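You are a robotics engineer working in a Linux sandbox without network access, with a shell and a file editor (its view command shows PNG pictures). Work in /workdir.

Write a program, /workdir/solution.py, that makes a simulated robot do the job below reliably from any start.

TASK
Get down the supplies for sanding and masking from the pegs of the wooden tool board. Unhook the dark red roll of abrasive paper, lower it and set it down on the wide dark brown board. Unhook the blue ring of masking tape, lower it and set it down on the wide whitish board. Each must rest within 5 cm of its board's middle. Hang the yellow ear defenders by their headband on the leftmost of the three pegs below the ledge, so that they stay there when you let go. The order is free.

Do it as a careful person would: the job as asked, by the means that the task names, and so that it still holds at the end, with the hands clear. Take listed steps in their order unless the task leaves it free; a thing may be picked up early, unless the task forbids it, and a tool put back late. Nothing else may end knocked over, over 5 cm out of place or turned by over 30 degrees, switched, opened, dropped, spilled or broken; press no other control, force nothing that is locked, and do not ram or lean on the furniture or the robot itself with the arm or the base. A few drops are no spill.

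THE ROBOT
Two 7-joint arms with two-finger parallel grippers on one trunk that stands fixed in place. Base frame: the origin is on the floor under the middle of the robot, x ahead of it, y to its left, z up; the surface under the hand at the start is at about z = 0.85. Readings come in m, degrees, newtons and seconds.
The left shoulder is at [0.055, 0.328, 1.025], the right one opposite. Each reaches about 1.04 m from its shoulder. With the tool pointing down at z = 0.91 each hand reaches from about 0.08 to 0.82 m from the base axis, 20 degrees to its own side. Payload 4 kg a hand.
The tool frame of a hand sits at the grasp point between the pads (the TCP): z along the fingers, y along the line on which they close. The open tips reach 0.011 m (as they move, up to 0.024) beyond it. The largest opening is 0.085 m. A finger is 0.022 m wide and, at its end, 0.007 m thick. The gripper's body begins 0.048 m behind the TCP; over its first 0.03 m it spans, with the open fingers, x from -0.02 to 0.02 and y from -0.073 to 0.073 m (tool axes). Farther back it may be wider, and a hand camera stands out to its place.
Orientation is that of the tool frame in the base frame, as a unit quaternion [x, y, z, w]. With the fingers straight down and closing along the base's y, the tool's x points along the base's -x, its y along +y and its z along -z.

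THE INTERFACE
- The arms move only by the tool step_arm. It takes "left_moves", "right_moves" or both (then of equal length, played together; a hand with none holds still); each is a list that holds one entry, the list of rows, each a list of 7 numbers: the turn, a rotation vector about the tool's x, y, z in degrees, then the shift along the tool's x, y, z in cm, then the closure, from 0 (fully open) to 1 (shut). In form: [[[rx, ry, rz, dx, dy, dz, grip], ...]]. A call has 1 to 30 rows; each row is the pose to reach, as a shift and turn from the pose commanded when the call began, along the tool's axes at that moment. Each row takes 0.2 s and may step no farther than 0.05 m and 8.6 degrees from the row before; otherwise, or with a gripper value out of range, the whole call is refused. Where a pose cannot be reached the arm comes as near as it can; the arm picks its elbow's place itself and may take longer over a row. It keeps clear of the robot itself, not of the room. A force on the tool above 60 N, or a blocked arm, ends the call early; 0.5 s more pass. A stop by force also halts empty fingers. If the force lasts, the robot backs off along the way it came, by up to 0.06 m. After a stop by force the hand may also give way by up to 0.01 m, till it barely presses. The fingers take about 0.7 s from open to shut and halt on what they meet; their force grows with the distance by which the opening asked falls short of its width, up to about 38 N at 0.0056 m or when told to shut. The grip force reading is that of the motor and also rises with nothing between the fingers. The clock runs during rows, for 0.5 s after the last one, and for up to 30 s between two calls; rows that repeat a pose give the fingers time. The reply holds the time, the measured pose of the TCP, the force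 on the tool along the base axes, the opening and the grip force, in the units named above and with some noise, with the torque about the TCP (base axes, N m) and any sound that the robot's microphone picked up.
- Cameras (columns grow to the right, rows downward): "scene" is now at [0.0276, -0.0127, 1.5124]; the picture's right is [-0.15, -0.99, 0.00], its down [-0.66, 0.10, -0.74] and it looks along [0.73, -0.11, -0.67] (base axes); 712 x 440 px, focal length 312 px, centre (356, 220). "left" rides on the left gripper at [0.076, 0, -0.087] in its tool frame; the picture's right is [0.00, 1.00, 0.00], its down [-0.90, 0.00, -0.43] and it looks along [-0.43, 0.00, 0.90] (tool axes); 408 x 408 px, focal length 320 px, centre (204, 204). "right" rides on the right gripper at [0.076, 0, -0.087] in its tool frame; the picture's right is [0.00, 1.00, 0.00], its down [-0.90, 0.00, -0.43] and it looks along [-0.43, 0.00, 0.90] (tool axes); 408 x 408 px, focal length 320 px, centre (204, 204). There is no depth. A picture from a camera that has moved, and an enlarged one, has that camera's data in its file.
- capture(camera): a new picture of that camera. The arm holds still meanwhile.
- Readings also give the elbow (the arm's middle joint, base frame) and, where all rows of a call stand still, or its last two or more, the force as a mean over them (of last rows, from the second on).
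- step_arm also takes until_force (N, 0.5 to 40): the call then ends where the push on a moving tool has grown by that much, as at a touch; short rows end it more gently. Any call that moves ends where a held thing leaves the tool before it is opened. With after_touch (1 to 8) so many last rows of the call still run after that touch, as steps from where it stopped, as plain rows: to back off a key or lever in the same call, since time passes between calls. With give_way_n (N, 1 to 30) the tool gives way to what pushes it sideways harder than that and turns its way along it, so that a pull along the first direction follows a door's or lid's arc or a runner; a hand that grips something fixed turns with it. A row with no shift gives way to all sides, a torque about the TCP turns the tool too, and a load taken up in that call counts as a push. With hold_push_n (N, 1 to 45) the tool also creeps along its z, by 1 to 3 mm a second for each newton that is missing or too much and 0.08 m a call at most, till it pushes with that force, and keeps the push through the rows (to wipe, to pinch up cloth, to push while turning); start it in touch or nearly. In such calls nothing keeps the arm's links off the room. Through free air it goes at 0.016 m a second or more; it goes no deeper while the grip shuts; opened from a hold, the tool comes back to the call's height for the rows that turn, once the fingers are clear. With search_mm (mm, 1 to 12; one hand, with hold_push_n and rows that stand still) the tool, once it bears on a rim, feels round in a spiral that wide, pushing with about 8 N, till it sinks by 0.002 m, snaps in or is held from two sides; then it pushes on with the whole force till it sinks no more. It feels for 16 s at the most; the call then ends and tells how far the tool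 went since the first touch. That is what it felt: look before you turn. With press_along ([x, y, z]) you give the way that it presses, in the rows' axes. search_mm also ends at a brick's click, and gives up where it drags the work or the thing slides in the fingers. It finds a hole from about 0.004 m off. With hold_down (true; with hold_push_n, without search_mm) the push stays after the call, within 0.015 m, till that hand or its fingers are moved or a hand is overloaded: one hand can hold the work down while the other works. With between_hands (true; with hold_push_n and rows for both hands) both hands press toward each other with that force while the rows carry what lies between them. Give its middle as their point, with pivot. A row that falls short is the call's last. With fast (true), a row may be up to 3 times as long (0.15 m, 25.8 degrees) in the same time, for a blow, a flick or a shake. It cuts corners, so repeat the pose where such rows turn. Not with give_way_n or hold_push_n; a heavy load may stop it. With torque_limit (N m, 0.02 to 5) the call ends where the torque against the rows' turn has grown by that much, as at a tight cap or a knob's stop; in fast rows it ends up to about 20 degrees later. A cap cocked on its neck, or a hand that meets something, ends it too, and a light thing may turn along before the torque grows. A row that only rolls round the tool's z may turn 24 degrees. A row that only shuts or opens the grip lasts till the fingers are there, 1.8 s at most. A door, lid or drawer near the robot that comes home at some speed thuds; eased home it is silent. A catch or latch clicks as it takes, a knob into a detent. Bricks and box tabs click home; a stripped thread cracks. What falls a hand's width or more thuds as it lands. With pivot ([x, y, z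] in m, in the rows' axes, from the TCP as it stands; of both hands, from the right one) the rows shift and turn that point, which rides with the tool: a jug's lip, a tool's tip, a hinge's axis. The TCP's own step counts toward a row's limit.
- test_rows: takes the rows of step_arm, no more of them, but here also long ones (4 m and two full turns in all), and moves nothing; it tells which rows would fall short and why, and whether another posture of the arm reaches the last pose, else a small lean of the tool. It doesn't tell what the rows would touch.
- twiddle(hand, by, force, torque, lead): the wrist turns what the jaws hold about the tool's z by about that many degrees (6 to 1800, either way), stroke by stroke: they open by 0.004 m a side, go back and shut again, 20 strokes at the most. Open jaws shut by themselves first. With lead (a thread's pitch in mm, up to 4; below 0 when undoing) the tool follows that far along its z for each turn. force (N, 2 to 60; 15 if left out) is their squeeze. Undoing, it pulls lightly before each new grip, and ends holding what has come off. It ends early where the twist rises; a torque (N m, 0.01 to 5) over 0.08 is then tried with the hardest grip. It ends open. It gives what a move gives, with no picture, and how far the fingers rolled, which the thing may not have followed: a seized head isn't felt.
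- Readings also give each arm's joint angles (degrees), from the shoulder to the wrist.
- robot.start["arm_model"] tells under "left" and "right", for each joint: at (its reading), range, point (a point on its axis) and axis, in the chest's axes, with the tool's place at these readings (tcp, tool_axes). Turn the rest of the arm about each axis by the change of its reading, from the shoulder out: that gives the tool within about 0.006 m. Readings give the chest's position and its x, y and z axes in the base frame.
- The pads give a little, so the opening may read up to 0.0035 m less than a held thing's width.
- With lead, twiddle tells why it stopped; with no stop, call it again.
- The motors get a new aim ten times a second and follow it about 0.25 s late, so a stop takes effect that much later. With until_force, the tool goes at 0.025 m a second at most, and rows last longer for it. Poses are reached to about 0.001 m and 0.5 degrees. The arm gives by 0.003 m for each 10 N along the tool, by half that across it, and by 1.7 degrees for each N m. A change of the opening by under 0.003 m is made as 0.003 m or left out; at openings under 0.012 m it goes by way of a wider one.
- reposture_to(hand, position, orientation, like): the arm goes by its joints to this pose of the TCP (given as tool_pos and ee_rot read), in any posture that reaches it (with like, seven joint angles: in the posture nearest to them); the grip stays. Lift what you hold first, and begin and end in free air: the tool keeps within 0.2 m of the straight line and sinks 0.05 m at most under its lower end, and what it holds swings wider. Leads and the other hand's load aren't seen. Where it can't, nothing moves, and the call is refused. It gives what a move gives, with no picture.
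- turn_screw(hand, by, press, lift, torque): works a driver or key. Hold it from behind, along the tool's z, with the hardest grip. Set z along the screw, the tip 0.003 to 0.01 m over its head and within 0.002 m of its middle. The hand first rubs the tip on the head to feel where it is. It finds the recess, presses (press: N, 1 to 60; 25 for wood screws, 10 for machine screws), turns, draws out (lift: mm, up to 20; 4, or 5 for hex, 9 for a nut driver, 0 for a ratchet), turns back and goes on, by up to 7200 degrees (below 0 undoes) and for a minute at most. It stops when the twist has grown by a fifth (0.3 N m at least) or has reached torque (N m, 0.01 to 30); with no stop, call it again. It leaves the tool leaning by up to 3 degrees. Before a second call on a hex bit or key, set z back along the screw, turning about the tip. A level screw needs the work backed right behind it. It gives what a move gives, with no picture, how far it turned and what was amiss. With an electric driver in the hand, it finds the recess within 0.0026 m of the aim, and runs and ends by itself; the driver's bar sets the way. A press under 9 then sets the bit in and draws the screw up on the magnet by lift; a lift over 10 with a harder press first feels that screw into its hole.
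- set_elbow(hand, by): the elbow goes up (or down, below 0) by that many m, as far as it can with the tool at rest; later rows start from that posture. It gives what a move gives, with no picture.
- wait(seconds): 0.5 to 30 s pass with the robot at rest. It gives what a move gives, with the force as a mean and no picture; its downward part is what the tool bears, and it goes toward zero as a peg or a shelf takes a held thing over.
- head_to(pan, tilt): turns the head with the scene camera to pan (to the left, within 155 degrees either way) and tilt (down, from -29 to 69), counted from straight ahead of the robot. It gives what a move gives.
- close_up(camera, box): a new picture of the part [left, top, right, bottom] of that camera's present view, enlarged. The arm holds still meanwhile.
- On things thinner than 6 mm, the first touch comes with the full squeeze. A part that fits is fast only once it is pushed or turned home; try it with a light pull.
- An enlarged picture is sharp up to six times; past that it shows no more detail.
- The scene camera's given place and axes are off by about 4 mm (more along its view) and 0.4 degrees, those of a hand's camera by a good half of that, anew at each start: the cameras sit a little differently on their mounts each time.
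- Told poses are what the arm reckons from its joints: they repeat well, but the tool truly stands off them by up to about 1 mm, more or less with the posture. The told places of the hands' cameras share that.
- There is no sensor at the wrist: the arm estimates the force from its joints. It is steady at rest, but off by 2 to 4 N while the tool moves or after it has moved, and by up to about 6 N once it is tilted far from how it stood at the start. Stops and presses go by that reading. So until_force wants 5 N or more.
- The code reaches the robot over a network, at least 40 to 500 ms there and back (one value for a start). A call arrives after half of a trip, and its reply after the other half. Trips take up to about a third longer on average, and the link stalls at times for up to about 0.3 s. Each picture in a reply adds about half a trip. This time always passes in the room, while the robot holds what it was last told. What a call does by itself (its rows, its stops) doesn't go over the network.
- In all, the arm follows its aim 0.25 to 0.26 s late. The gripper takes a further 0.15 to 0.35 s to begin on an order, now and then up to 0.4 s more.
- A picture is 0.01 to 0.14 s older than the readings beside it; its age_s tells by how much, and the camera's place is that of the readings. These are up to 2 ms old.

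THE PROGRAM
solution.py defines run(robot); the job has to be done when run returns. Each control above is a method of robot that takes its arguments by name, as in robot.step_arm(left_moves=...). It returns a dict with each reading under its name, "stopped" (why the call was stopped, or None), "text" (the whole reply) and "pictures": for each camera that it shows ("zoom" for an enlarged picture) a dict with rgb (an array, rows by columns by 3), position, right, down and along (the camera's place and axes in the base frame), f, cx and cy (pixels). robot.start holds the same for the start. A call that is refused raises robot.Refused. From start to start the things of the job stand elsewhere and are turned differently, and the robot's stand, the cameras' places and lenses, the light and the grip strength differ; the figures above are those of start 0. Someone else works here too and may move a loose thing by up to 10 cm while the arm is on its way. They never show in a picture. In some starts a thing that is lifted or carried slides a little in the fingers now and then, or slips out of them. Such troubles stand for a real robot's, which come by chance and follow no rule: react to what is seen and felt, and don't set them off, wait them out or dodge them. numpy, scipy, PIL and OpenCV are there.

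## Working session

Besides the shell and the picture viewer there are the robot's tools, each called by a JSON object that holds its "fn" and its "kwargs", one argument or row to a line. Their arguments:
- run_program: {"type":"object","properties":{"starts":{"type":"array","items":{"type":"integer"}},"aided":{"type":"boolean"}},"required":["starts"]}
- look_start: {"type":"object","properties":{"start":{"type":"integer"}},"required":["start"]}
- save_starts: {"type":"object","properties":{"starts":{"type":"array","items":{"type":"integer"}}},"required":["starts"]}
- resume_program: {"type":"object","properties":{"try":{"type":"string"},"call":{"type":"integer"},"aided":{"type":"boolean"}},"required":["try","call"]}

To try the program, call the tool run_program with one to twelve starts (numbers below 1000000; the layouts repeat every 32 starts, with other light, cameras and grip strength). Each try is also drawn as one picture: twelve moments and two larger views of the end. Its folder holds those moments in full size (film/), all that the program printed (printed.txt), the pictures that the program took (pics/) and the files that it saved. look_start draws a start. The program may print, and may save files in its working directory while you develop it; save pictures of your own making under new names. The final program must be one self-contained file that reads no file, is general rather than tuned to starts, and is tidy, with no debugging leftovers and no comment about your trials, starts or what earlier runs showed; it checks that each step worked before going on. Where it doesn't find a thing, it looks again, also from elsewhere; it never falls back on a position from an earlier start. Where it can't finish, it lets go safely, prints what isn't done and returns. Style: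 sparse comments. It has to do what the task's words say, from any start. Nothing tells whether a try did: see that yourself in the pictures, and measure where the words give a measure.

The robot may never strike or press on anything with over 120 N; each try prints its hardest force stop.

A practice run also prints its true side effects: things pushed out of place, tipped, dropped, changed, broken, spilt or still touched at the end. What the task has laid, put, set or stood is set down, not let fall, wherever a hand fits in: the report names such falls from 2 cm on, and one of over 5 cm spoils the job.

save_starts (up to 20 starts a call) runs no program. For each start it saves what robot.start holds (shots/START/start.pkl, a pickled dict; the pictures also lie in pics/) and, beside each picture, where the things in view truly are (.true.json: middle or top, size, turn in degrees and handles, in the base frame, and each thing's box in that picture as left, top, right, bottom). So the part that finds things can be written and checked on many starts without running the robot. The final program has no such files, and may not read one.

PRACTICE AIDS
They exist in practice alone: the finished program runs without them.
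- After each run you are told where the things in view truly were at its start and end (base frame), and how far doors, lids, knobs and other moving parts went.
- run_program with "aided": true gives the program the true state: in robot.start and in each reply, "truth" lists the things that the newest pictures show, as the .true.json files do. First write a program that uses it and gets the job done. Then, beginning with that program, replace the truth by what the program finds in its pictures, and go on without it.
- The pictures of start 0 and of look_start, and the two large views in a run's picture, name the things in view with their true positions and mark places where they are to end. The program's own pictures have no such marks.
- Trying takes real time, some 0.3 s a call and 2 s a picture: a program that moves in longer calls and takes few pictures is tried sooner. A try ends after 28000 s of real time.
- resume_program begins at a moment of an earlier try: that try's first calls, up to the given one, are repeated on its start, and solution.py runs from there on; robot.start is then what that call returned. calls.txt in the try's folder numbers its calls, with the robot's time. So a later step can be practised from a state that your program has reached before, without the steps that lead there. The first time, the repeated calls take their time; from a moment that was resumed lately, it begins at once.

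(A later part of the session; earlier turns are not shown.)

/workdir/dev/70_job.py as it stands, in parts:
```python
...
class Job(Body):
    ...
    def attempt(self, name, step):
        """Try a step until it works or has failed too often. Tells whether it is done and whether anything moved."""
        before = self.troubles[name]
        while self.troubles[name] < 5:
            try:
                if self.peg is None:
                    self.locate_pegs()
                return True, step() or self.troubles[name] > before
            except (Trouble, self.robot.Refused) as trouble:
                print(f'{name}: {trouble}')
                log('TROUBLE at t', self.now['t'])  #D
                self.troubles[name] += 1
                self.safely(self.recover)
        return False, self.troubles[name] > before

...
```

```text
grip left 0.0289 0.0291 0.1 [0.6, -0.5, 1.4] None
play left 8 [0.8764 0.1658 1.23  ] at [0.876  0.1659 1.2296] F [0.6, -1.2, 2.0] w 0.0291 t 177.8  
go left [0.7707 0.2    1.1658] q [ 18.  29.   0. 107. -24. -49.  16.] got [ 18.  29.   1. 107. -24. -49.  15.] t 180.4 None
grip left 0.085 0.0853 0.1 [0.3, -0.9, 1.1] None
on_peg [ 0.0023 -0.0001  0.0029] 0.96 4.692842608171572
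go left [0.27   0.4456 1.18  ] q [-11. -10.  13.  91.   2.  99.  25.] got [-10. -11.  14.  91.   3.  99.  25.] t 191.0 None
board whitish board (0.9096676, array([ 0.534, -0.02 ,  0.87 ]), array([0., 1., 0.]))
ring masking tape 0.97 [ 0.5439 -0.0189  0.8806] [-0.0043  0.0059  1.    ]
board dark brown board (0.95637786, array([ 0.362, -0.276,  0.872]), array([-0.0523,  0.9986,  0.    ]))
ring abrasive roll 0.91 [ 0.3643 -0.2738  0.8958] [-0.0063  0.0189  0.9998]
on_peg [-0.0052 -0.0096  0.0002] 0.98 2.5579521764635476
All done.

start 15: the program ran to its end; ended at 186 s after 99 calls; force stops 0; side effects: none; picture: runs/015_start15/film.png
truly, at the start (base frame, m): abrasive roll middle [0.97, -0.1, 1.207], turned -78.0 degrees; walnut board middle [0.419, -0.266, 0.861], turned 99.0 degrees; masking tape middle [0.972, 0.15, 1.194], turned -103.0 degrees; ash board middle [0.533, -0.042, 0.86], turned -178.0 degrees; ear defenders middle [0.372, 0.241, 0.891], turned 144.0 degrees; left peg top [1.01, 0.15, 1.229], turned -90.0 degrees; ash offcut middle [0.315, 0.44, 0.862], turned -60.0 degrees; walnut offcut middle [0.38, 0.47, 0.862], turned -90.0 degrees; left dowel middle [0.62, 0.35, 0.898], slid to 0.0 (shut 0.0, open 0.014); walnut block middle [0.48, 0.53, 0.867], turned -96.0 degrees; right dowel middle [0.62, 0.21, 0.898], slid to 0.0 (shut 0.0, open 0.014); dowelled rail middle [0.62, 0.28, 0.87], turned -90.0 degrees; oak rail middle [0.57, -0.55, 0.865], turned -97.0 degrees; drill guard middle [0.652, 0.652, 1.189], turned to 0.0 degrees (shut 0.0, open 100.0); ash block middle [0.5, 0.67, 0.867], turned -82.0 degrees; left bench drawer middle [0.479, 0.365, 0.695], slid to 0.0 (shut 0.0, open 0.36)
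truly, at the end (base frame, m): abrasive roll middle [0.422, -0.265, 0.89], turned -92.0 degrees; walnut board middle [0.419, -0.266, 0.861], turned 99.0 degrees; masking tape middle [0.536, -0.043, 0.882], turned -168.0 degrees; ash board middle [0.533, -0.042, 0.86], turned -178.0 degrees; ear defenders middle [0.986, 0.149, 1.144], turned -89.0 degrees; left peg top [1.01, 0.15, 1.229], turned -90.0 degrees; ash offcut middle [0.315, 0.44, 0.862], turned -60.0 degrees; walnut offcut middle [0.38, 0.47, 0.862], turned -90.0 degrees; walnut block middle [0.48, 0.53, 0.867], turned -96.0 degrees; drill guard middle [0.652, 0.652, 1.189], turned to 0.0 degrees (shut 0.0, open 100.0); drill stop button middle [0.634, 0.634, 1.325], slid to -0.0 (shut 0.0, open 0.004); oak rail middle [0.57, -0.55, 0.865], turned -97.0 degrees; ash block middle [0.5, 0.67, 0.867], turned -82.0 degrees; drill start button middle [0.634, 0.666, 1.325], slid to -0.0 (shut 0.0, open 0.004)
truly, parts that move: left dowel slides from 0 (shut) to 14 (open) mm: 0 at the start, 0 to 0 on the way, 0 at the end; right dowel slides from 0 (shut) to 14 (open) mm: 0 at the start, 0 to 0 on the way, 0 at the end; drill guard turns from 0 (shut) to 100 (open) degrees: 0 at the start, 0 to 0 on the way, 0 at the end; left bench drawer slides from 0 (shut) to 360 (open) mm: 0 at the start, 0 to 0 on the way, 0 at the end; drill stop button slides from 0 (shut) to 4 (open) mm: -0 at the start, -0 to -0 on the way, -0 at the end; drill start button slides from 0 (shut) to 4 (open) mm: -0 at the start, -0 to -0 on the way, -0 at the end; drill chuck turns from 0 (shut) to 360 (open) degrees: 0 at the start, 0 to 0 on the way, 0 at the end; drill feed lever turns from 0 (shut) to 100 (open) degrees: -0 at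 the start, -0 to -0 on the way, -0 at the end
4362 0.1578 1.013 ] at [0.4364 0.1582 1.0128] F [-0.4, 0.8, -2.1] w 0.0113 t 145.2  
held [-0.0021  0.0519  0.0159] 0.0043 [-1.6343 -2.0901  0.9145] 0.99
aim 0 0.0269 1.3
play left 19 [ 0.6229 -0.0035  1.1401] at [ 0.6219 -0.0052  1.1401] F [-1.3, -0.9, -3.3] w 0.0113 t 149.7  
sweep q [ 29.  17.   1.  89. -13.  27. 115.] got [ 30.  16.   3.  89. -14.  27. 116.]
play left 22 [0.8159 0.184  1.2659] at [0.8152 0.1857 1.2668] F [-1.1, 1.4, -4.1] w 0.0113 t 154.7  
sweep q [ 24.  25.  10.  86. -45. -20.  87.] got [ 25.  25.  11.  87. -44. -20.  85.]
held [-0.0008  0.0516  0.0189] 0.0124 [ 3.7238  9.5747 -1.5002] 0.99
aim 0 0.0143 3.0
play left 5 [0.911  0.1822 1.255 ] at [0.9111 0.1809 1.2537] F [-2.3, 0.8, -5.2] w 0.0113 t 157.0  
held [-0.0014  0.0517  0.0205] 0.0038 [-1.0386  1.0597  1.7907] 0.99
aim 0 0.0142 3.0
play left 2 [0.9233 0.1823 1.253 ] at [0.923  0.1832 1.2531] F [0.2, 0.2, -4.1] w 0.0113 t 158.1  
play left 16 [0.9827 0.1823 1.2446] at [0.9833 0.1822 1.2463] F [-0.6, 2.2, -5.1] w 0.0113 t 162.6  
play left 2 [0.9833 0.1822 1.2463] at [0.9831 0.1818 1.2456] F [-0.7, 2.0, -4.9] w 0.0113 t 163.5  {'left_mean force': [-0.7, 2.03, -4.98], 'right_mean force': [0.09, -0.39, 1.61]}
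play left 9 [0.9833 0.1822 1.2103] at [0.9825 0.1823 1.2234] F [1.2, 2.2, -0.4] w 0.0113 t 165.6 stopped in row 8 (left hand): the force on the tool changed by as much as was asked; the commanded pose now li {'stopped in row 8 (left hand)': "the force on the tool changed by as much as was asked; the commanded pose now lies on the row's line, as far along as the tool got"}
grip left 0.0293 0.0296 0.0 [0.5, 1.6, -0.4] None
play left 8 [0.9231 0.1823 1.231 ] at [0.9229 0.1823 1.2311] F [1.7, 0.1, -2.4] w 0.0296 t 170.4  
go left [0.8163 0.1512 1.1666] q [ 42.  38.  32.  95. -26. -37.   1.] got [ 41.  37.  31.  96. -25. -37.   2.] t 174.2 None
grip left 0.085 0.085 0.1 [-0.3, 1.6, -2.4] None
on_peg [-0.0005 -0.001   0.0029] 0.97 3.674731709514796
go left [0.27   0.4455 1.18  ] q [  4. -11.  25.  91.   5.  99.  21.] got [  5. -12.  25.  91.   5.  99.  20.] t 184.0 None
board whitish board (0.91794825, array([ 0.526, -0.036,  0.87 ]), array([0.9986, 0.0523, 0.    ]))
ring masking tape 0.97 [ 0.5317 -0.0393  0.8791] [-0.0045 -0.0057  1.    ]
board dark brown board (0.9659326, array([ 0.402, -0.256,  0.872]), array([-0.1564,  0.9877,  0.    ]))
ring abrasive roll 0.92 [ 0.412  -0.2584  0.8924] [0.0039 0.0006 1.    ]
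on_peg [-0.0048 -0.0013  0.0004] 0.97 2.6915043733065835
All done.

start 16: the program ran to its end; ended at 200 s after 101 calls; force stops 0; side effects: none; picture: runs/015_start16/film.png
truly, at the start (base frame, m): abrasive roll middle [0.92, -0.15, 1.207], turned -78.0 degrees; walnut board middle [0.406, -0.354, 0.861], turned -29.0 degrees; masking tape middle [0.922, 0.1, 1.194], turned -103.0 degrees; ash board middle [0.55, -0.07, 0.86], turned -96.0 degrees; ear defenders middle [0.353, 0.027, 0.891], turned -161.0 degrees; left peg top [0.96, 0.1, 1.229], turned -90.0 degrees; walnut offcut middle [0.33, 0.42, 0.862], turned -90.0 degrees; ash offcut middle [0.265, 0.39, 0.862], turned -60.0 degrees; walnut block middle [0.43, 0.48, 0.867], turned -96.0 degrees; left dowel middle [0.57, 0.3, 0.898], slid to 0.0 (shut 0.0, open 0.014); dowelled rail middle [0.57, 0.23, 0.87], turned -90.0 degrees; right dowel middle [0.57, 0.16, 0.898], slid to 0.0 (shut 0.0, open 0.014); ash block middle [0.45, 0.62, 0.867], turned -82.0 degrees; oak rail middle [0.52, -0.6, 0.865], turned -97.0 degrees; felt polishing block middle [0.7, -0.22, 0.871], turned -57.0 degrees; oil dish middle [0.72, -0.37, 0.873], turned -90.0 degrees
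truly, at the end (base frame, m): abrasive roll middle [0.406, -0.352, 0.89], turned -41.0 degrees; walnut board middle [0.406, -0.354, 0.861], turned -29.0 degrees; masking tape middle [0.552, -0.068, 0.882], turned -84.0 degrees; ash board middle [0.55, -0.07, 0.86], turned -96.0 degrees; ear defenders middle [0.935, 0.098, 1.145], turned -91.0 degrees; left peg top [0.96, 0.1, 1.229], turned -90.0 degrees; walnut offcut middle [0.33, 0.42, 0.862], turned -90.0 degrees; walnut block middle [0.43, 0.48, 0.867], turned -96.0 degrees; oak rail middle [0.52, -0.6, 0.865], turned -97.0 degrees; left dowel middle [0.57, 0.3, 0.898], slid to 0.0 (shut 0.0, open 0.014)
truly, parts that move: left dowel slides from 0 (shut) to 14 (open) mm: 0 at the start, 0 to 0 on the way, 0 at the end; right dowel slides from 0 (shut) to 14 (open) mm: 0 at the start, 0 to 0 on the way, 0 at the end; middle bench drawer slides from 0 (shut) to 360 (open) mm: 0 at the start, 0 to 0 on the way, 0 at the end
] at [ 0.4297 -0.0589  1.0126] F [-1.6, 0.1, -2.5] w 0.0112 t 157.8  
held [ 0.0009 -0.0519  0.0101] 0.0056 [ 1.3654  0.8251 -0.6172] 0.97
aim 0 0.0259 1.6
play left 19 [ 0.5921 -0.2276  1.1715] at [ 0.5912 -0.2268  1.173 ] F [-1.0, 1.4, -3.3] w 0.0112 t 162.5  
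sweep q [ 38.  31.  -3.  65. -27.  34.  -9.] got [ 33.  32. -13.  65. -16.  32. -16.]
play left 21 [0.7671 0.0638 1.2675] at [0.7681 0.0639 1.2664] F [-1.9, 1.5, -3.6] w 0.0112 t 167.5  
sweep q [ 26.  25. -10.  83. -73. -36.  20.] got [ 63.  30.  49.  85. -79. -12.   5.]
held [ 0.0005 -0.0519  0.0132] 0.0046 [-1.1281 -0.1967 -1.1775] 0.99
aim 0 0.0262 1.6
play left 5 [0.859  0.0632 1.2543] at [0.8589 0.0633 1.2545] F [-0.6, 0.9, -4.5] w 0.0112 t 169.4  
held [-0.0004 -0.0519  0.0136] 0.0019 [ 0.2002  0.1953 -1.0314] 0.99
aim 0 0.0263 1.6
play left 2 [0.8733 0.0632 1.2523] at [0.8738 0.0632 1.2512] F [0.8, 0.4, -4.0] w 0.0112 t 171.0  
play left 15 [0.9327 0.0632 1.2439] at [0.9323 0.0633 1.2441] F [-0.5, 0.2, -4.0] w 0.0112 t 174.7  
play left 2 [0.9323 0.0633 1.2441] at [0.932  0.0632 1.2446] F [-0.6, 0.4, -3.7] w 0.0112 t 175.7  {'left_mean force': [-0.59, 0.43, -3.71], 'right_mean force': [-0.22, -1.68, -0.12]}
play left 10 [0.9323 0.0633 1.2081] at [0.9323 0.0634 1.2226] F [0.2, 1.8, -2.5] w 0.0112 t 178.2 stopped in row 9 (left hand): the force on the tool changed by as much as was asked; the commanded pose now li {'stopped in row 9 (left hand)': "the force on the tool changed by as much as was asked; the commanded pose now lies on the row's line, as far along as the tool got"}
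grip left 0.029199999999999997 0.0295 0.0 [0.1, 1.6, -1.9] None
play left 8 [0.873  0.0634 1.2311] at [0.8722 0.0634 1.2318] F [-0.5, 1.2, -1.0] w 0.0295 t 182.0  
go left [0.7618 0.0982 1.1704] q [ 31.  32.   0. 100. -41. -50.  29.] got [ 32.  32.   2. 100. -41. -50.  28.] t 186.1 None
grip left 0.085 0.0853 0.1 [-1.4, 1.2, -1.3] None
on_peg [ 0.002  -0.004   0.0034] 0.97 5.072707889689078
go left [0.27   0.4455 1.18  ] q [ 28. -14.  40.  90.   9. 100.  13.] got [ 24. -15.  37.  92.   9. 100.  14.] t 196.9 None
board whitish board (0.9129336, array([ 0.55 , -0.064,  0.87 ]), array([0.1045, 0.9945, 0.    ]))
ring masking tape 0.97 [ 0.557  -0.0622  0.8852] [-0.0161 -0.0055  0.9999]
board dark brown board (0.83797514, array([ 0.406, -0.348,  0.872]), array([-0.866,  0.5  ,  0.   ]))
ring abrasive roll 0.93 [ 0.4061 -0.3435  0.8991] [-0.0036  0.0031  1.    ]
on_peg [0.0008 0.0006 0.0075] 0.97 2.981735230838156
All done.

start 17: the program ran to its end; ended at 201 s after 101 calls; force stops 0; side effects: none; picture: runs/015_start17/film.png
truly, at the start (base frame, m): abrasive roll middle [0.92, -0.25, 1.207], turned -78.0 degrees; walnut board middle [0.512, -0.445, 0.861], turned 90.0 degrees; masking tape middle [0.922, 0.0, 1.194], turned -103.0 degrees; ash board middle [0.55, -0.17, 0.86], turned -96.0 degrees; ear defenders middle [0.35, -0.07, 0.891], turned 162.0 degrees; left peg top [0.96, 0.0, 1.229], turned -90.0 degrees; walnut offcut middle [0.33, 0.32, 0.862], turned -90.0 degrees; walnut block middle [0.43, 0.38, 0.867], turned -96.0 degrees; drill guard middle [0.602, 0.502, 1.189], turned to 0.0 degrees (shut 0.0, open 100.0); ash offcut middle [0.265, 0.29, 0.862], turned -60.0 degrees; drill chuck middle [0.65, 0.5, 1.192], turned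 to 0.0 degrees (shut 0.0, open 360.0); ash block middle [0.45, 0.52, 0.867], turned -82.0 degrees; left dowel middle [0.57, 0.2, 0.898], slid to 0.0 (shut 0.0, open 0.014); drill quill middle [0.65, 0.5, 1.284], slid to -0.0 (shut 0.0, open 0.06); dowelled rail middle [0.57, 0.13, 0.87], turned -90.0 degrees; drill feed lever middle [0.674, 0.422, 1.376], turned to -0.0 degrees (shut 0.0, open 100.0)
truly, at the end (base frame, m): abrasive roll middle [0.515, -0.443, 0.89], turned -107.0 degrees; walnut board middle [0.512, -0.445, 0.861], turned 90.0 degrees; masking tape middle [0.552, -0.167, 0.882], turned -84.0 degrees; ash board middle [0.55, -0.17, 0.86], turned -96.0 degrees; ear defenders middle [0.937, 0.001, 1.143], turned -90.0 degrees; left peg top [0.96, 0.0, 1.229], turned -90.0 degrees; drill guard middle [0.602, 0.502, 1.189], turned to 0.0 degrees (shut 0.0, open 100.0); walnut offcut middle [0.33, 0.32, 0.862], turned -90.0 degrees; ash offcut middle [0.265, 0.29, 0.862], turned -60.0 degrees; walnut block middle [0.43, 0.38, 0.867], turned -96.0 degrees; ash block middle [0.45, 0.52, 0.867], turned -82.0 degrees; drill chuck middle [0.65, 0.5, 1.192], turned to 0.0 degrees (shut 0.0, open 360.0); drill quill middle [0.65, 0.5, 1.284], slid to -0.0 (shut 0.0, open 0.06); drill feed lever middle [0.674, 0.422, 1.376], turned to -0.0 degrees (shut 0.0, open 100.0)
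truly, parts that move: drill guard turns from 0 (shut) to 100 (open) degrees: 0 at the start, 0 to 0 on the way, 0 at the end; drill chuck turns from 0 (shut) to 360 (open) degrees: 0 at the start, 0 to 0 on the way, 0 at the end; left dowel slides from 0 (shut) to 14 (open) mm: 0 at the start, 0 to 0 on the way, 0 at the end; drill quill slides from 0 (shut) to 60 (open) mm: -0 at the start, -0 to -0 on the way, -0 at the end; drill feed lever turns from 0 (shut) to 100 (open) degrees: -0 at the start, -0 to -0 on the way, -0 at the end; middle bench drawer slides from 0 (shut) to 360 (open) mm: 0 at the start, 0 to 0 on the way, 0 at the end; right dowel slides from 0 (shut) to 14 (open) mm: 0 at the start, 0 to 0 on the way, 0 at the end
0.0085 [ 4.7843 -0.8618 -1.7957] 0.98
aim 0 0.0303 1.8
play right 30 [0.6869 0.068  1.2184] at [0.6865 0.067  1.2222] F [-1.2, -0.8, -3.9] w 0.0104 t 163.4  
play right 19 [ 0.7676 -0.0338  1.2636] at [ 0.7684 -0.0338  1.2629] F [-2.4, -1.4, -4.8] w 0.0104 t 167.8  
sweep q [ 32.  30.  -9.  80. -71. -46. 115.] got [ 76.  48.  80.  81. -19.   3.  20.]
held [-0.0034 -0.0514  0.0145] 0.0074 [-3.3487  2.9798  0.5148] 0.99
aim 0 0.0229 2.2
play right 5 [ 0.8623 -0.032   1.2528] at [ 0.8622 -0.033   1.2529] F [-2.1, -3.1, -4.5] w 0.0104 t 169.8  
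held [-0.003  -0.0514  0.0141] 0.0007 [ 0.0114 -0.095   0.0798] 0.99
aim 0 0.0231 2.2
play right 2 [ 0.8775 -0.0323  1.2505] at [ 0.8765 -0.032   1.2509] F [0.0, -2.2, -3.3] w 0.0104 t 171.1  
play right 16 [ 0.9369 -0.0323  1.2421] at [ 0.9371 -0.032   1.2423] F [-0.1, -1.7, -2.1] w 0.0104 t 175.1  
play right 2 [ 0.9371 -0.032   1.2423] at [ 0.937  -0.032   1.2425] F [-0.1, -1.6, -2.1] w 0.0104 t 176.1  {'left_mean force': [0.07, -0.76, 0.89], 'right_mean force': [-0.16, -1.69, -2.15]}
play right 10 [ 0.9371 -0.032   1.2063] at [ 0.9377 -0.0321  1.222 ] F [-1.4, -1.2, 0.5] w 0.0104 t 178.5 stopped in row 9 (right hand): the force on the tool changed by as much as was asked; the commanded pose now l {'stopped in row 9 (right hand)': "the force on the tool changed by as much as was asked; the commanded pose now lies on the row's line, as far along as the tool got"}
grip right 0.028399999999999998 0.0288 0.1 [-1.4, -1.3, 0.0] None
play right 8 [ 0.8783 -0.0321  1.2306] at [ 0.8778 -0.0326  1.2305] F [-0.3, -2.4, -1.0] w 0.0288 t 182.3  
go right [0.6982 0.1381 1.1414] q [ 56.  36.  15.  89. -47. -31.  35.] got [ 56.  36.  16.  89. -47. -31.  34.] t 185.5 None
go right [ 0.7666 -0.0012  1.1658] q [ 40.  39.  -0.  88. -54. -52.  41.] got [ 40.  39.   1.  88. -54. -51.  40.] t 187.4 None
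grip right 0.085 0.0852 0.1 [-1.0, -2.3, -1.1] None
on_peg [0.0022 0.0035 0.0019] 0.97 4.263373395495735
go right [ 0.27   -0.4456  1.18  ] q [-29. -10.   0.  91.   0.  99.  29.] got [-27. -10.   2.  91.   0.  99.  29.] t 198.3 None
board whitish board (0.90544355, array([ 0.546, -0.172,  0.87 ]), array([0.1045, 0.9945, 0.    ]))
ring masking tape 0.97 [ 0.5544 -0.1719  0.8826] [-0.0067 -0.      1.    ]
board dark brown board (0.8809019, array([ 0.506, -0.444,  0.872]), array([0.0523, 0.9986, 0.    ]))
ring abrasive roll 0.92 [ 0.5145 -0.4452  0.894 ] [-0.0028 -0.006   1.    ]
on_peg [0.0026 0.0005 0.0027] 0.97 3.4630054653614386
All done.

start 18: the program ran to its end; ended at 408 s after 169 calls; force stops 0; side effects: none; picture: runs/015_start18/film.png
truly, at the start (base frame, m): abrasive roll middle [0.92, -0.25, 1.207], turned -78.0 degrees; walnut board middle [0.395, -0.416, 0.861], turned 174.0 degrees; masking tape middle [0.922, 0.0, 1.194], turned -103.0 degrees; ash board middle [0.418, -0.232, 0.86], turned 179.0 degrees; ear defenders middle [0.362, -0.005, 0.891], turned 143.0 degrees; left peg top [0.96, 0.0, 1.229], turned -90.0 degrees; walnut offcut middle [0.33, 0.32, 0.862], turned -90.0 degrees; walnut block middle [0.43, 0.38, 0.867], turned -96.0 degrees; drill guard middle [0.602, 0.502, 1.189], turned to 0.0 degrees (shut 0.0, open 100.0); ash offcut middle [0.265, 0.29, 0.862], turned -60.0 degrees; ash block middle [0.45, 0.52, 0.867], turned -82.0 degrees; left dowel middle [0.57, 0.2, 0.898], slid to 0.0 (shut 0.0, open 0.014); dowelled rail middle [0.57, 0.13, 0.87], turned -90.0 degrees; right dowel middle [0.57, 0.06, 0.898], slid to 0.0 (shut 0.0, open 0.014); felt polishing block middle [0.7, -0.32, 0.871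], turned -57.0 degrees; middle bench drawer middle [0.429, -0.375, 0.695], slid to 0.0 (shut 0.0, open 0.36)
truly, at the end (base frame, m): abrasive roll middle [0.391, -0.417, 0.89], turned 157.0 degrees; walnut board middle [0.395, -0.416, 0.861], turned 174.0 degrees; masking tape middle [0.415, -0.233, 0.882], turned 12.0 degrees; ash board middle [0.418, -0.232, 0.86], turned 179.0 degrees; ear defenders middle [0.953, 0.0, 1.143], turned 89.0 degrees; left peg top [0.96, 0.0, 1.229], turned -90.0 degrees; drill guard middle [0.602, 0.502, 1.189], turned to 0.0 degrees (shut 0.0, open 100.0); walnut offcut middle [0.33, 0.32, 0.862], turned -90.0 degrees; ash offcut middle [0.265, 0.29, 0.862], turned -60.0 degrees; walnut block middle [0.43, 0.38, 0.867], turned -96.0 degrees; ash block middle [0.45, 0.52, 0.867], turned -82.0 degrees
truly, parts that move: drill guard turns from 0 (shut) to 100 (open) degrees: 0 at the start, 0 to 0 on the way, 0 at the end; left dowel slides from 0 (shut) to 14 (open) mm: 0 at the start, 0 to 0 on the way, 0 at the end; right dowel slides from 0 (shut) to 14 (open) mm: 0 at the start, 0 to 0 on the way, 0 at the end; middle bench drawer slides from 0 (shut) to 360 (open) mm: 0 at the start, 0 to 0 on the way, 0 at the end; drill stop button slides from 0 (shut) to 4 (open) mm: -0 at the start, -0 to -0 on the way, -0 at the end; drill start button slides from 0 (shut) to 4 (open) mm: -0 at the start, -0 to -0 on the way, -0 at the end; drill chuck turns from 0 (shut) to 360 (open) degrees: 0 at the start, 0 to 0 on the way, 0 at the end; drill quill slides from 0 (shut) to 60 (open) mm: -0 at the start, -0 to -0 on the way, -0 at the end
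 1}
held [-0.0067 -0.0512  0.0213] 0.0011 [0.4256 0.1669 0.2965] 0.99
aim 0 0.0181 2.3
play right 2 [ 0.8745 -0.0298  1.2547] at [ 0.8737 -0.0297  1.2544] F [-3.7, 1.4, -2.8] w 0.0112 t 373.0  {'hardest press of base, trunk or arm so far': '57 N', 'stops so far': 1}
play right 16 [ 0.9339 -0.0298  1.2463] at [ 0.9341 -0.03    1.2465] F [-1.8, 0.2, -2.6] w 0.0112 t 377.1  {'hardest press of base, trunk or arm so far': '57 N', 'stops so far': 1}
play right 2 [ 0.9341 -0.03    1.2465] at [ 0.9342 -0.0299  1.2466] F [-1.6, 0.6, -3.2] w 0.0112 t 378.4  {'left_mean force': [-0.35, -0.66, 1.25], 'right_mean force': [-1.61, 0.52, -3.11], 'hardest press of base, trunk or arm so far': '57 N', 'stops so far': 1}
play right 10 [ 0.9341 -0.03    1.2105] at [ 0.9341 -0.0307  1.225 ] F [-1.9, 0.1, 0.1] w 0.0112 t 381.0 stopped in row 8 (right hand): the force on the tool changed by as much as was asked; the commanded pose now l {'hardest press of base, trunk or arm so far': '57 N', 'stops so far': 1, 'stopped in row 8 (right hand)': "the force on the tool changed by as much as was asked; the commanded pose now lies on the row's line, as far along as the tool got"}
grip right 0.029199999999999997 0.0296 0.0 [-2.0, 0.4, 0.3] None
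play right 8 [ 0.8747 -0.0304  1.2335] at [ 0.8745 -0.03    1.2333] F [-0.8, 2.4, -1.6] w 0.0296 t 385.4  {'hardest press of base, trunk or arm so far': '57 N', 'stops so far': 1}
refused it found no way there; nothing moved
play right 15 [0.7082 0.1997 1.2181] at [0.7087 0.2004 1.2182] F [0.2, 0.0, -1.8] w 0.0296 t 389.8  {'hardest press of base, trunk or arm so far': '57 N', 'stops so far': 1}
sweep q [ 59.  43.  16.  77. -47. -41.  37.] got [ 72.  47.  43.  78. -47. -29.  21.]
go right [ 0.7683 -0.0021  1.1661] q [ 39.  39.  -0.  88. -54. -52.  41.] got [ 40.  39.   1.  88. -54. -51.  40.] t 392.7 None
grip right 0.085 0.0852 0.0 [-2.7, 1.9, -2.0] None
on_peg [0.0012 0.0027 0.0025] 0.97 3.4990392498915637
go right [ 0.27   -0.4459  1.18  ] q [-11. -10.  13.  91.   2.  99.  25.] got [ -9. -11.  16.  91.   3.  99.  24.] t 404.2 None
board whitish board (0.93877995, array([ 0.41 , -0.236,  0.87 ]), array([-0.9986,  0.0523,  0.    ]))
ring masking tape 0.97 [ 0.4112 -0.2405  0.8778] [-0.0067  0.0153  0.9999]
board dark brown board (0.9184829, array([ 0.382, -0.416,  0.872]), array([-0.9945,  0.1045,  0.    ]))
ring abrasive roll 0.93 [ 0.3819 -0.4208  0.8916] [0.0014 0.0059 1.    ]
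on_peg [-0.0028 -0.0048 -0.002 ] 0.98 3.3215191496143395
All done.

start 19: the program ran to its end; ended at 209 s after 107 calls; force stops 0; side effects: none; picture: runs/015_start19/film.png
truly, at the start (base frame, m): abrasive roll middle [0.92, -0.05, 1.207], turned -78.0 degrees; walnut board middle [0.386, -0.255, 0.861], turned 23.0 degrees; masking tape middle [0.922, 0.2, 1.194], turned -103.0 degrees; ash board middle [0.55, 0.03, 0.86], turned -96.0 degrees; ear defenders middle [0.323, 0.303, 0.891], turned -36.0 degrees; left peg top [0.96, 0.2, 1.229], turned -90.0 degrees; left dowel middle [0.57, 0.4, 0.898], slid to 0.0 (shut 0.0, open 0.014); right dowel middle [0.57, 0.26, 0.898], slid to 0.0 (shut 0.0, open 0.014); dowelled rail middle [0.57, 0.33, 0.87], turned -90.0 degrees; ash offcut middle [0.265, 0.49, 0.862], turned -60.0 degrees; walnut offcut middle [0.33, 0.52, 0.862], turned -90.0 degrees; oak rail middle [0.52, -0.5, 0.865], turned -97.0 degrees; walnut block middle [0.43, 0.58, 0.867], turned -96.0 degrees; glue brush middle [0.62, -0.48, 0.857], turned -90.0 degrees; wooden mallet middle [0.7, 0.31, 0.88], turned -87.0 degrees; glue pot middle [0.7, -0.44, 0.873], turned -90.0 degrees
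truly, at the end (base frame, m): abrasive roll middle [0.386, -0.258, 0.89], turned -167.0 degrees; walnut board middle [0.386, -0.255, 0.861], turned 23.0 degrees; masking tape middle [0.55, 0.03, 0.882], turned -83.0 degrees; ash board middle [0.55, 0.03, 0.86], turned -96.0 degrees; ear defenders middle [0.934, 0.2, 1.143], turned -88.0 degrees; left peg top [0.96, 0.2, 1.229], turned -90.0 degrees; ash offcut middle [0.265, 0.49, 0.862], turned -60.0 degrees; walnut offcut middle [0.33, 0.52, 0.862], turned -90.0 degrees; walnut block middle [0.43, 0.58, 0.867], turned -96.0 degrees; oak rail middle [0.52, -0.5, 0.865], turned -97.0 degrees; drill guard middle [0.602, 0.702, 1.189], turned to 0.0 degrees (shut 0.0, open 100.0); drill stop button middle [0.584, 0.684, 1.325], slid to -0.0 (shut 0.0, open 0.004); drill start button middle [0.584, 0.716, 1.325], slid to -0.0 (shut 0.0, open 0.004); dowelled rail middle [0.57, 0.33, 0.87], turned -90.0 degrees
truly, parts that move: left dowel slides from 0 (shut) to 14 (open) mm: 0 at the start, 0 to 0 on the way, 0 at the end; right dowel slides from 0 (shut) to 14 (open) mm: 0 at the start, 0 to 0 on the way, 0 at the end; drill guard turns from 0 (shut) to 100 (open) degrees: 0 at the start, 0 to 0 on the way, 0 at the end; drill stop button slides from 0 (shut) to 4 (open) mm: -0 at the start, -0 to -0 on the way, -0 at the end; drill start button slides from 0 (shut) to 4 (open) mm: -0 at the start, -0 to -0 on the way, -0 at the end; middle bench drawer slides from 0 (shut) to 360 (open) mm: 0 at the start, 0 to 0 on the way, 0 at the end; left bench drawer slides from 0 (shut) to 360 (open) mm: 0 at the start, 0 to 0 on the way, 0 at the end; drill chuck turns from 0 (shut) to 360 (open) degrees: 0 at the start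, 0 to 0 on the way, 0 at the end
ft 18 [0.6826 0.2579 1.1386] at [0.6832 0.2585 1.1384] F [0.6, 0.2, -5.4] w 0.0108 t 172.0  
sweep q [  1.  17.   3.  82. -23.  44. -52.] got [-10.  18. -13.  81. -14.  43. -59.]
play left 18 [0.7704 0.1686 1.2682] at [0.7706 0.1687 1.2678] F [0.9, 2.7, -3.5] w 0.0103 t 176.3  
sweep q [ 23.  20.   0.  90. -66. -27.  10.] got [ 60.  26.  55.  92. -40.  -8. -33.]
held [-0.0008 -0.0522  0.0064] 0.0135 [1.5503 8.3853 4.8059] 0.98
aim 0 0.0146 0.7
play left 5 [0.8683 0.1716 1.2563] at [0.868  0.1709 1.2562] F [-0.5, 1.4, -5.0] w 0.0103 t 178.3  
held [-0.0001 -0.0522  0.0049] 0.0024 [ 0.4178 -0.8217 -0.2559] 0.98
aim 0 0.0163 0.7
play left 2 [0.884  0.1708 1.2534] at [0.8836 0.1705 1.2541] F [0.5, 1.2, -4.7] w 0.0103 t 179.7  
play left 16 [0.9434 0.1708 1.2451] at [0.9413 0.1701 1.2465] F [-1.5, 1.4, -4.7] w 0.0103 t 184.1 stopped in row 16 (left hand): the force on the tool changed by as much as was asked; the commanded pose now l {'stopped in row 16 (left hand)': "the force on the tool changed by as much as was asked; the commanded pose now lies on the row's line, as far along as the tool got"}
play left 2 [0.9383 0.1701 1.2469] at [0.939  0.1717 1.2453] F [0.0, 1.2, -3.7] w 0.0103 t 185.2  
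play left 9 [0.9383 0.1701 1.2109] at [0.9383 0.1711 1.2241] F [-2.7, 3.2, -1.9] w 0.0103 t 187.6 stopped in row 9 (left hand): the force on the tool changed by as much as was asked; the commanded pose now li {'stopped in row 9 (left hand)': "the force on the tool changed by as much as was asked; the commanded pose now lies on the row's line, as far along as the tool got"}
grip left 0.0283 0.0288 0.1 [-2.2, 2.2, -2.4] None
play left 8 [0.8794 0.1699 1.2325] at [0.8786 0.1704 1.2329] F [0.9, 1.1, -1.4] w 0.0288 t 191.9  
go left [0.7635 0.2005 1.1681] q [ 18.  28.   0. 108. -24. -49.  17.] got [ 19.  28.   1. 108. -24. -49.  16.] t 195.4 None
grip left 0.085 0.0852 0.0 [-0.7, 0.9, -2.0] None
on_peg [0.0003 0.0068 0.0026] 0.96 5.8959039766320664
go left [0.27   0.4454 1.18  ] q [-29. -10.  -0.  91.   0.  99.  29.] got [-27. -10.   2.  91.   0.  99.  28.] t 206.1 None
board whitish board (0.91877437, array([0.538, 0.032, 0.87 ]), array([0.1045, 0.9945, 0.    ]))
ring masking tape 0.96 [0.5512 0.0333 0.8717] [-0.012  -0.0011  0.9999]
board dark brown board (0.9964373, array([ 0.374, -0.244,  0.872]), array([0.9135, 0.4067, 0.    ]))
ring abrasive roll 0.92 [ 0.3808 -0.253   0.8872] [-0.005   0.0045  1.    ]
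on_peg [-0.0024  0.008  -0.008 ] 0.98 3.5246019005440368
All done.
```

```bash
cd /workdir; cat > dev/dbg.py <<'EOF'
import sys  #D
np.set_printoptions(precision=4, suppress=True, linewidth=250, legacy='1.25')  #D
_LOG = []  #D
def log(*a):  #D
    if not _LOG: _LOG.append(open('log.txt', 'w'))  #D
    print(*a, file=_LOG[0], flush=True)  #D
EOF
cat > dev/show.sh <<'EOF'
#!/bin/bash
# condensed log
f=$(ls $1/log.txt $1/*/log.txt $1/printed.txt 2>/dev/null | head -1)
sed -E "s/ \{'stopped in row.*//; s/ \{'left_mean.*//; s/array//g; s/ +/ /g; s/: the force on the tool changed.*//; s/ \{'hardest press.*/ HP/" $f | cut -c1-${2:-210}
EOF
sed -i "s/log('TROUBLE at t', self.now\['t'\])/log('TROUBLE at t', self.now['t'], name, trouble)/" dev/70_job.py
grep -l hardest runs/015*/printed.txt; grep -c TROUBLE runs/015*/printed.txt | tr '\n' ' '; dev/show.sh runs/015_start18 150 | awk '/TROUBLE| HP$/{if(!c)c=NR} {a[NR]=$0} END{for(i=c-22;i<c+50;i++)print i,a[i]}'
```

```text
runs/015_start18/printed.txt
runs/015_start10/printed.txt:1 runs/015_start11/printed.txt:0 runs/015_start12/printed.txt:0 runs/015_start13/printed.txt:0 runs/015_start14/printed.txt:0 runs/015_start15/printed.txt:0 runs/015_start16/printed.txt:0 runs/015_start17/printed.txt:0 runs/015_start18/printed.txt:3 runs/015_start19/printed.txt:0 runs/015_start4/printed.txt:0 runs/015_start6/printed.txt:0 70 board dark brown board (0.9792556421586693, ([ 0.396, -0.418, 0.872]), ([-0.9945, 0.1045, 0. ]))
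71 ring abrasive roll 0.88 [ 0.3902 -0.4168 0.8885] [-0.014 0.0028 0.9999]
72 go right [ 0.27 -0.4459 1.18 ] q [-11. -10. 13. 91. 2. 99. 25.] got [-11. -10. 14. 91. 2. 99. 25.] t 148.1 None
73 plan 2.54 left [-0.0614 0.9883 0.1396] [ 0.1095 0.1457 -0.9833]
74 grip left 0.085 0.0852 0.1 [0.4, -1.0, 2.3] None
75 go left [0.4684 0.1961 1.2296] q [ 14. -3. 4. 83. -12. 74. 28.] got [ 10. -3. 0. 82. -13. 74. 28.] t 156.6 None
76 go left [0.8053 0.0529 1.2041] q [ 32. 36. 0. 85. -51. -44. 42.] got [ 33. 36. 2. 85. -51. -42. 41.] t 163.6 None
77 play left 6 [ 0.8053 -0.0571 1.2041] at [ 0.8063 -0.0575 1.2047] F [-2.6, 2.4, -2.5] w 0.0852 t 166.2 
78 tip [0.9193 0.0009 1.2301] 0.24426168 was [ 0.9253 -0.0021 1.2241]
79 play left 3 [ 0.7563 -0.0575 1.2047] at [ 0.7556 -0.0574 1.2047] F [-1.6, 2.0, -1.9] w 0.0852 t 168.4 
80 go left [ 0.3226 -0.1172 1.0305] q [ 61. 33. -8. 64. 13. 88. 108.] got [ 60. 34. -10. 64. 14. 88. 107.] t 176.5 None
81 track [ 0.3414 -0.0357 0.876 ] [-0.5883 -0.7878 -0.1822] [-0.109 -0.146 0.9833] 0.96
82 grip left 0.03 0.0304 0.0 [-0.5, 0.0, 1.3] None
83 play left 4 [ 0.3344 -0.1009 0.9617] at [ 0.334 -0.1013 0.961 ] F [-0.6, 0.4, 1.8] w 0.0304 t 181.2 
84 track [ 0.3408 -0.0359 0.876 ] [-0.5962 -0.7819 -0.1822] [-0.1105 -0.1449 0.9833] 0.94
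85 play left 2 [ 0.3376 -0.0952 0.9223] at [ 0.3375 -0.0945 0.9233] F [-1.3, -0.7, 2.9] w 0.0304 t 183.3 
86 track [ 0.3416 -0.0368 0.876 ] [-0.5881 -0.788 -0.1822] [-0.109 -0.146 0.9833] 0.9
87 play left 2 [ 0.3395 -0.0956 0.9184] at [ 0.3395 -0.096 0.9185] F [-1.6, -1.4, 3.4] w 0.0304 t 185.3 
88 play left 10 [ 0.3434 -0.0903 0.883 ] at [ 0.3443 -0.0902 0.8822] F [-0.3, 0.4, 2.0] w 0.0304 t 188.1 
89 grip left 0 0.0112 24.5 [-0.5, 0.0, 2.0] None
90 play left 12 [ 0.4242 -0.0903 1.0127] at [ 0.4083 -0.0902 1. ] F [-1.2, -0.2, 0.6] w 0.0 t 193.2 stopped in row 11 (left hand): the held thing left th
91 ear defenders onto the leftmost peg: it slipped out of the fingers
92 TROUBLE at t 193.2
93 grip left 0.085 0.0852 0.1 [-1.4, -0.3, 0.6] None
94 go left [0.27 0.4451 1.18 ] q [ 28. -14. 39. 91. 9. 100. 13.] got [ 24. -15. 37. 92. 9. 100. 14.] t 204.7 None
95 plan 2.31 right [-0.945 0.2959 -0.1396] [ 0.1676 0.0715 -0.9833]
96 grip right 0.085 0.0848 0.1 [-0.5, -1.2, -0.6] None
97 go right [ 0.7993 -0.0541 1.2101] q [ 33. 35. -0. 86. -52. -44. 42.] got [ 34. 35. 2. 86. -52. -43. 42.] t 217.7 None
98 play right 6 [0.7993 0.0559 1.2101] at [0.7996 0.0556 1.2087] F [-2.4, -0.3, -1.5] w 0.0848 t 220.4 
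99 tip [ 0.9273 -0.0021 1.2261] 0.21830648 was [0.9193 0.0009 1.2301]
100 play right 3 [0.7496 0.0556 1.2087] at [0.7494 0.0552 1.2095] F [-1.9, 0.3, 0.3] w 0.0848 t 222.5 
101 go right [ 0.4197 -0.1608 1.0305] q [ 26. 6. -0. 104. 1. 59. -133.] got [ 29. 6. 4. 104. 0. 59. -132.] t 232.9 None
102 track [ 0.5012 -0.1528 0.876 ] [-0.918 -0.3522 -0.1822] [-0.1701 -0.0653 0.9833] 0.92
103 grip right 0.03 0.0304 0.1 [-0.2, 1.0, -0.4] None
104 play right 4 [ 0.4366 -0.1418 0.9617] at [ 0.4367 -0.1414 0.9613] F [-0.7, -0.7, 0.5] w 0.0304 t 237.7 
105 track [ 0.5028 -0.1526 0.876 ] [-0.909 -0.3749 -0.1822] [-0.1685 -0.0695 0.9833] 0.95
106 play right 2 [ 0.4446 -0.1405 0.9223] at [ 0.4451 -0.1415 0.9231] F [-0.2, 1.8, 0.3] w 0.0304 t 239.8 
107 track [ 0.5042 -0.1505 0.876 ] [-0.9195 -0.3484 -0.1822] [-0.1704 -0.0646 0.9833] 0.88
108 play right 2 [ 0.4472 -0.1364 0.9184] at [ 0.4472 -0.1359 0.9183] F [0.0, -0.3, -0.5] w 0.0304 t 241.6 
109 play right 9 [ 0.4533 -0.1341 0.883 ] at [ 0.4526 -0.1342 0.882 ] F [-0.1, 1.7, 0.3] w 0.0304 t 244.3 
110 grip right 0 0.0116 24.0 [-2.9, 2.4, 1.3] None
111 play right 12 [ 0.5 -0.1341 1.0125] at [ 0.4999 -0.1349 1.0137] F [-0.1, 1.4, -5.0] w 0.0136 t 250.2 
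112 held [-0.0009 -0.0528 0.006 ] 0.0209 [-2.7724 14.6636 -0.9994] 1.0
113 aim 0 -0.0034 inf
114 aim 4 0.003 inf
115 aim 8 0.011 4.7
116 play right 30 [ 0.7401 -0.1066 1.1823] at [ 0.7396 -0.1071 1.1833] F [-2.4, 0.7, -3.0] w 0.012 t 257.9 
117 play right 15 [ 0.7757 -0.0352 1.2656] at [ 0.7757 -0.0356 1.2659] F [-1.0, -1.4, -1.2] w 0.0112 t 261.8 
118 sweep q [ 42. 30. 9. 69. 76. 37. -38.] got [ 38. 30. 1. 69. 78. 40. -37.]
119 held [-0.0028 -0.0525 0.0102] 0.0113 [1.2111 4.1809 6.2404] 0.99
120 aim 0 -0.0037 inf
121 aim 4 0.0016 inf
122 aim 8 0.0078 inf
123 ear defenders onto the leftmost peg: they have turned too far in the fingers
124 TROUBLE at t 261.8
125 held [-0.0027 -0.0525 0.0109] 0.002 [0.726 0.8739 0.9382] 0.99
126 aside [ 0.364 -0.06 0.876] [ 0.4916 -0.8515 -0.1822]
127 play right 20 [ 0.5473 -0.077 1.1035] at [ 0.5475 -0.0767 1.1025] F [-1.3, 0.4, -1.7] w 0.0108 t 269.0 
128 sweep q [ 23. 19. -11. 76. 12. 66. -24.] got [ 19. 20. -17. 76. 15. 66. -27.]
129 play right 14 [ 0.367 -0.1136 1.0244] at [ 0.3759 -0.1134 1.0246] F [0.7, 2.4, -0.2] w 0.0 t 272.2 stopped in row 13 (right hand): the held thing left
130 while clearing the hands: it slipped out of the fingers
131 go right [ 0.27 -0.4459 1.18 ] q [-11. -10. 13. 91. 2. 99. 25.] got [-12. -10. 13. 91. 2. 99. 25.] t 275.8 None
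132 plan 26.34 left [-0.1602 0.9844 0.0724] [ 0.1236 0.0928 -0.988 ]
133 grip left 0.085 0.0852 0.1 [-0.3, 0.2, 1.7] None
134 go left [0.4474 0.2032 1.0847] q [ 29. 2. 17. 100. -9. 64. 26.] got [ 33. 2. 21. 100. -9. 64. 26.] t 282.0 None
135 go left [0.8073 0.0529 1.2061] q [ 32. 36. 0. 85. -51. -43. 42.] got [ 33. 36. 1. 85. -51. -43. 41.] t 288.5 None
136 play left 6 [ 0.8073 -0.0571 1.2061] at [ 0.8077 -0.057 1.2067] F [-2.3, 0.3, -2.8] w 0.0852 t 291.2 
137 tip [ 0.9203 -0.0001 1.2301] 0.23971304 was [ 0.9273 -0.0021 1.2261]
138 play left 3 [ 0.7577 -0.057 1.2067] at [ 0.7573 -0.056 1.2066] F [-2.5, 0.8, -2.7] w 0.0852 t 293.2 
139 go left [0.6809 0.5064 1.0869] q [ -5. 47. 36. 33. -24. 96. -165.] got [ 7. 45. 29. 42. -31. 70. -122.] t 302.4 stopped (left hand): the arm was block
140 ear defenders onto the leftmost peg: the left arm was stopped on its way
141 TROUBLE at t 302.4
```

```bash
cd /workdir; ls; ls dev; wc -l dev/*.py; ls runs | tail -30
```

```text
__pycache__
dev
pics
runs
shots
solution.py
start0
tmp
00_head.py
10_view.py
20_ring.py
30_ear.py
40_board.py
50_arm.py
60_body.py
70_job.py
aided.py
base.py
build.sh
dbg.py
exp1.py
exp2.py
exp3.py
kin.py
mont.py
show.sh
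t_b1.py
t_b2.py
t_b3.py
t_cal.py
t_carve.py
t_feat.py
t_feat2.py
t_find.py
t_plan.py
t_ring.py
util.py
util2.py
util3.py
   79 dev/00_head.py
  109 dev/10_view.py
  152 dev/20_ring.py
  168 dev/30_ear.py
   76 dev/40_board.py
   78 dev/50_arm.py
  229 dev/60_body.py
  439 dev/70_job.py
  102 dev/aided.py
   34 dev/base.py
    6 dev/dbg.py
   38 dev/exp1.py
   12 dev/exp2.py
   15 dev/exp3.py
   62 dev/kin.py
   15 dev/mont.py
   12 dev/t_b1.py
   27 dev/t_b2.py
   12 dev/t_b3.py
   30 dev/t_cal.py
   25 dev/t_carve.py
   25 dev/t_feat.py
   24 dev/t_feat2.py
   35 dev/t_find.py
   50 dev/t_plan.py
   13 dev/t_ring.py
   14 dev/util.py
   16 dev/util2.py
   26 dev/util3.py
 1923 total
003_start0
004_start0
005_start0
006_start0
007_start0
007_start1
007_start2
008_start0
008_start3
008_start4
008_start5
008_start6
008_start7
008_start8
008_start9
009_start0
010_start0
011_start3
015_start10
015_start11
015_start12
015_start13
015_start14
015_start15
015_start16
015_start17
015_start18
015_start19
015_start4
015_start6
```

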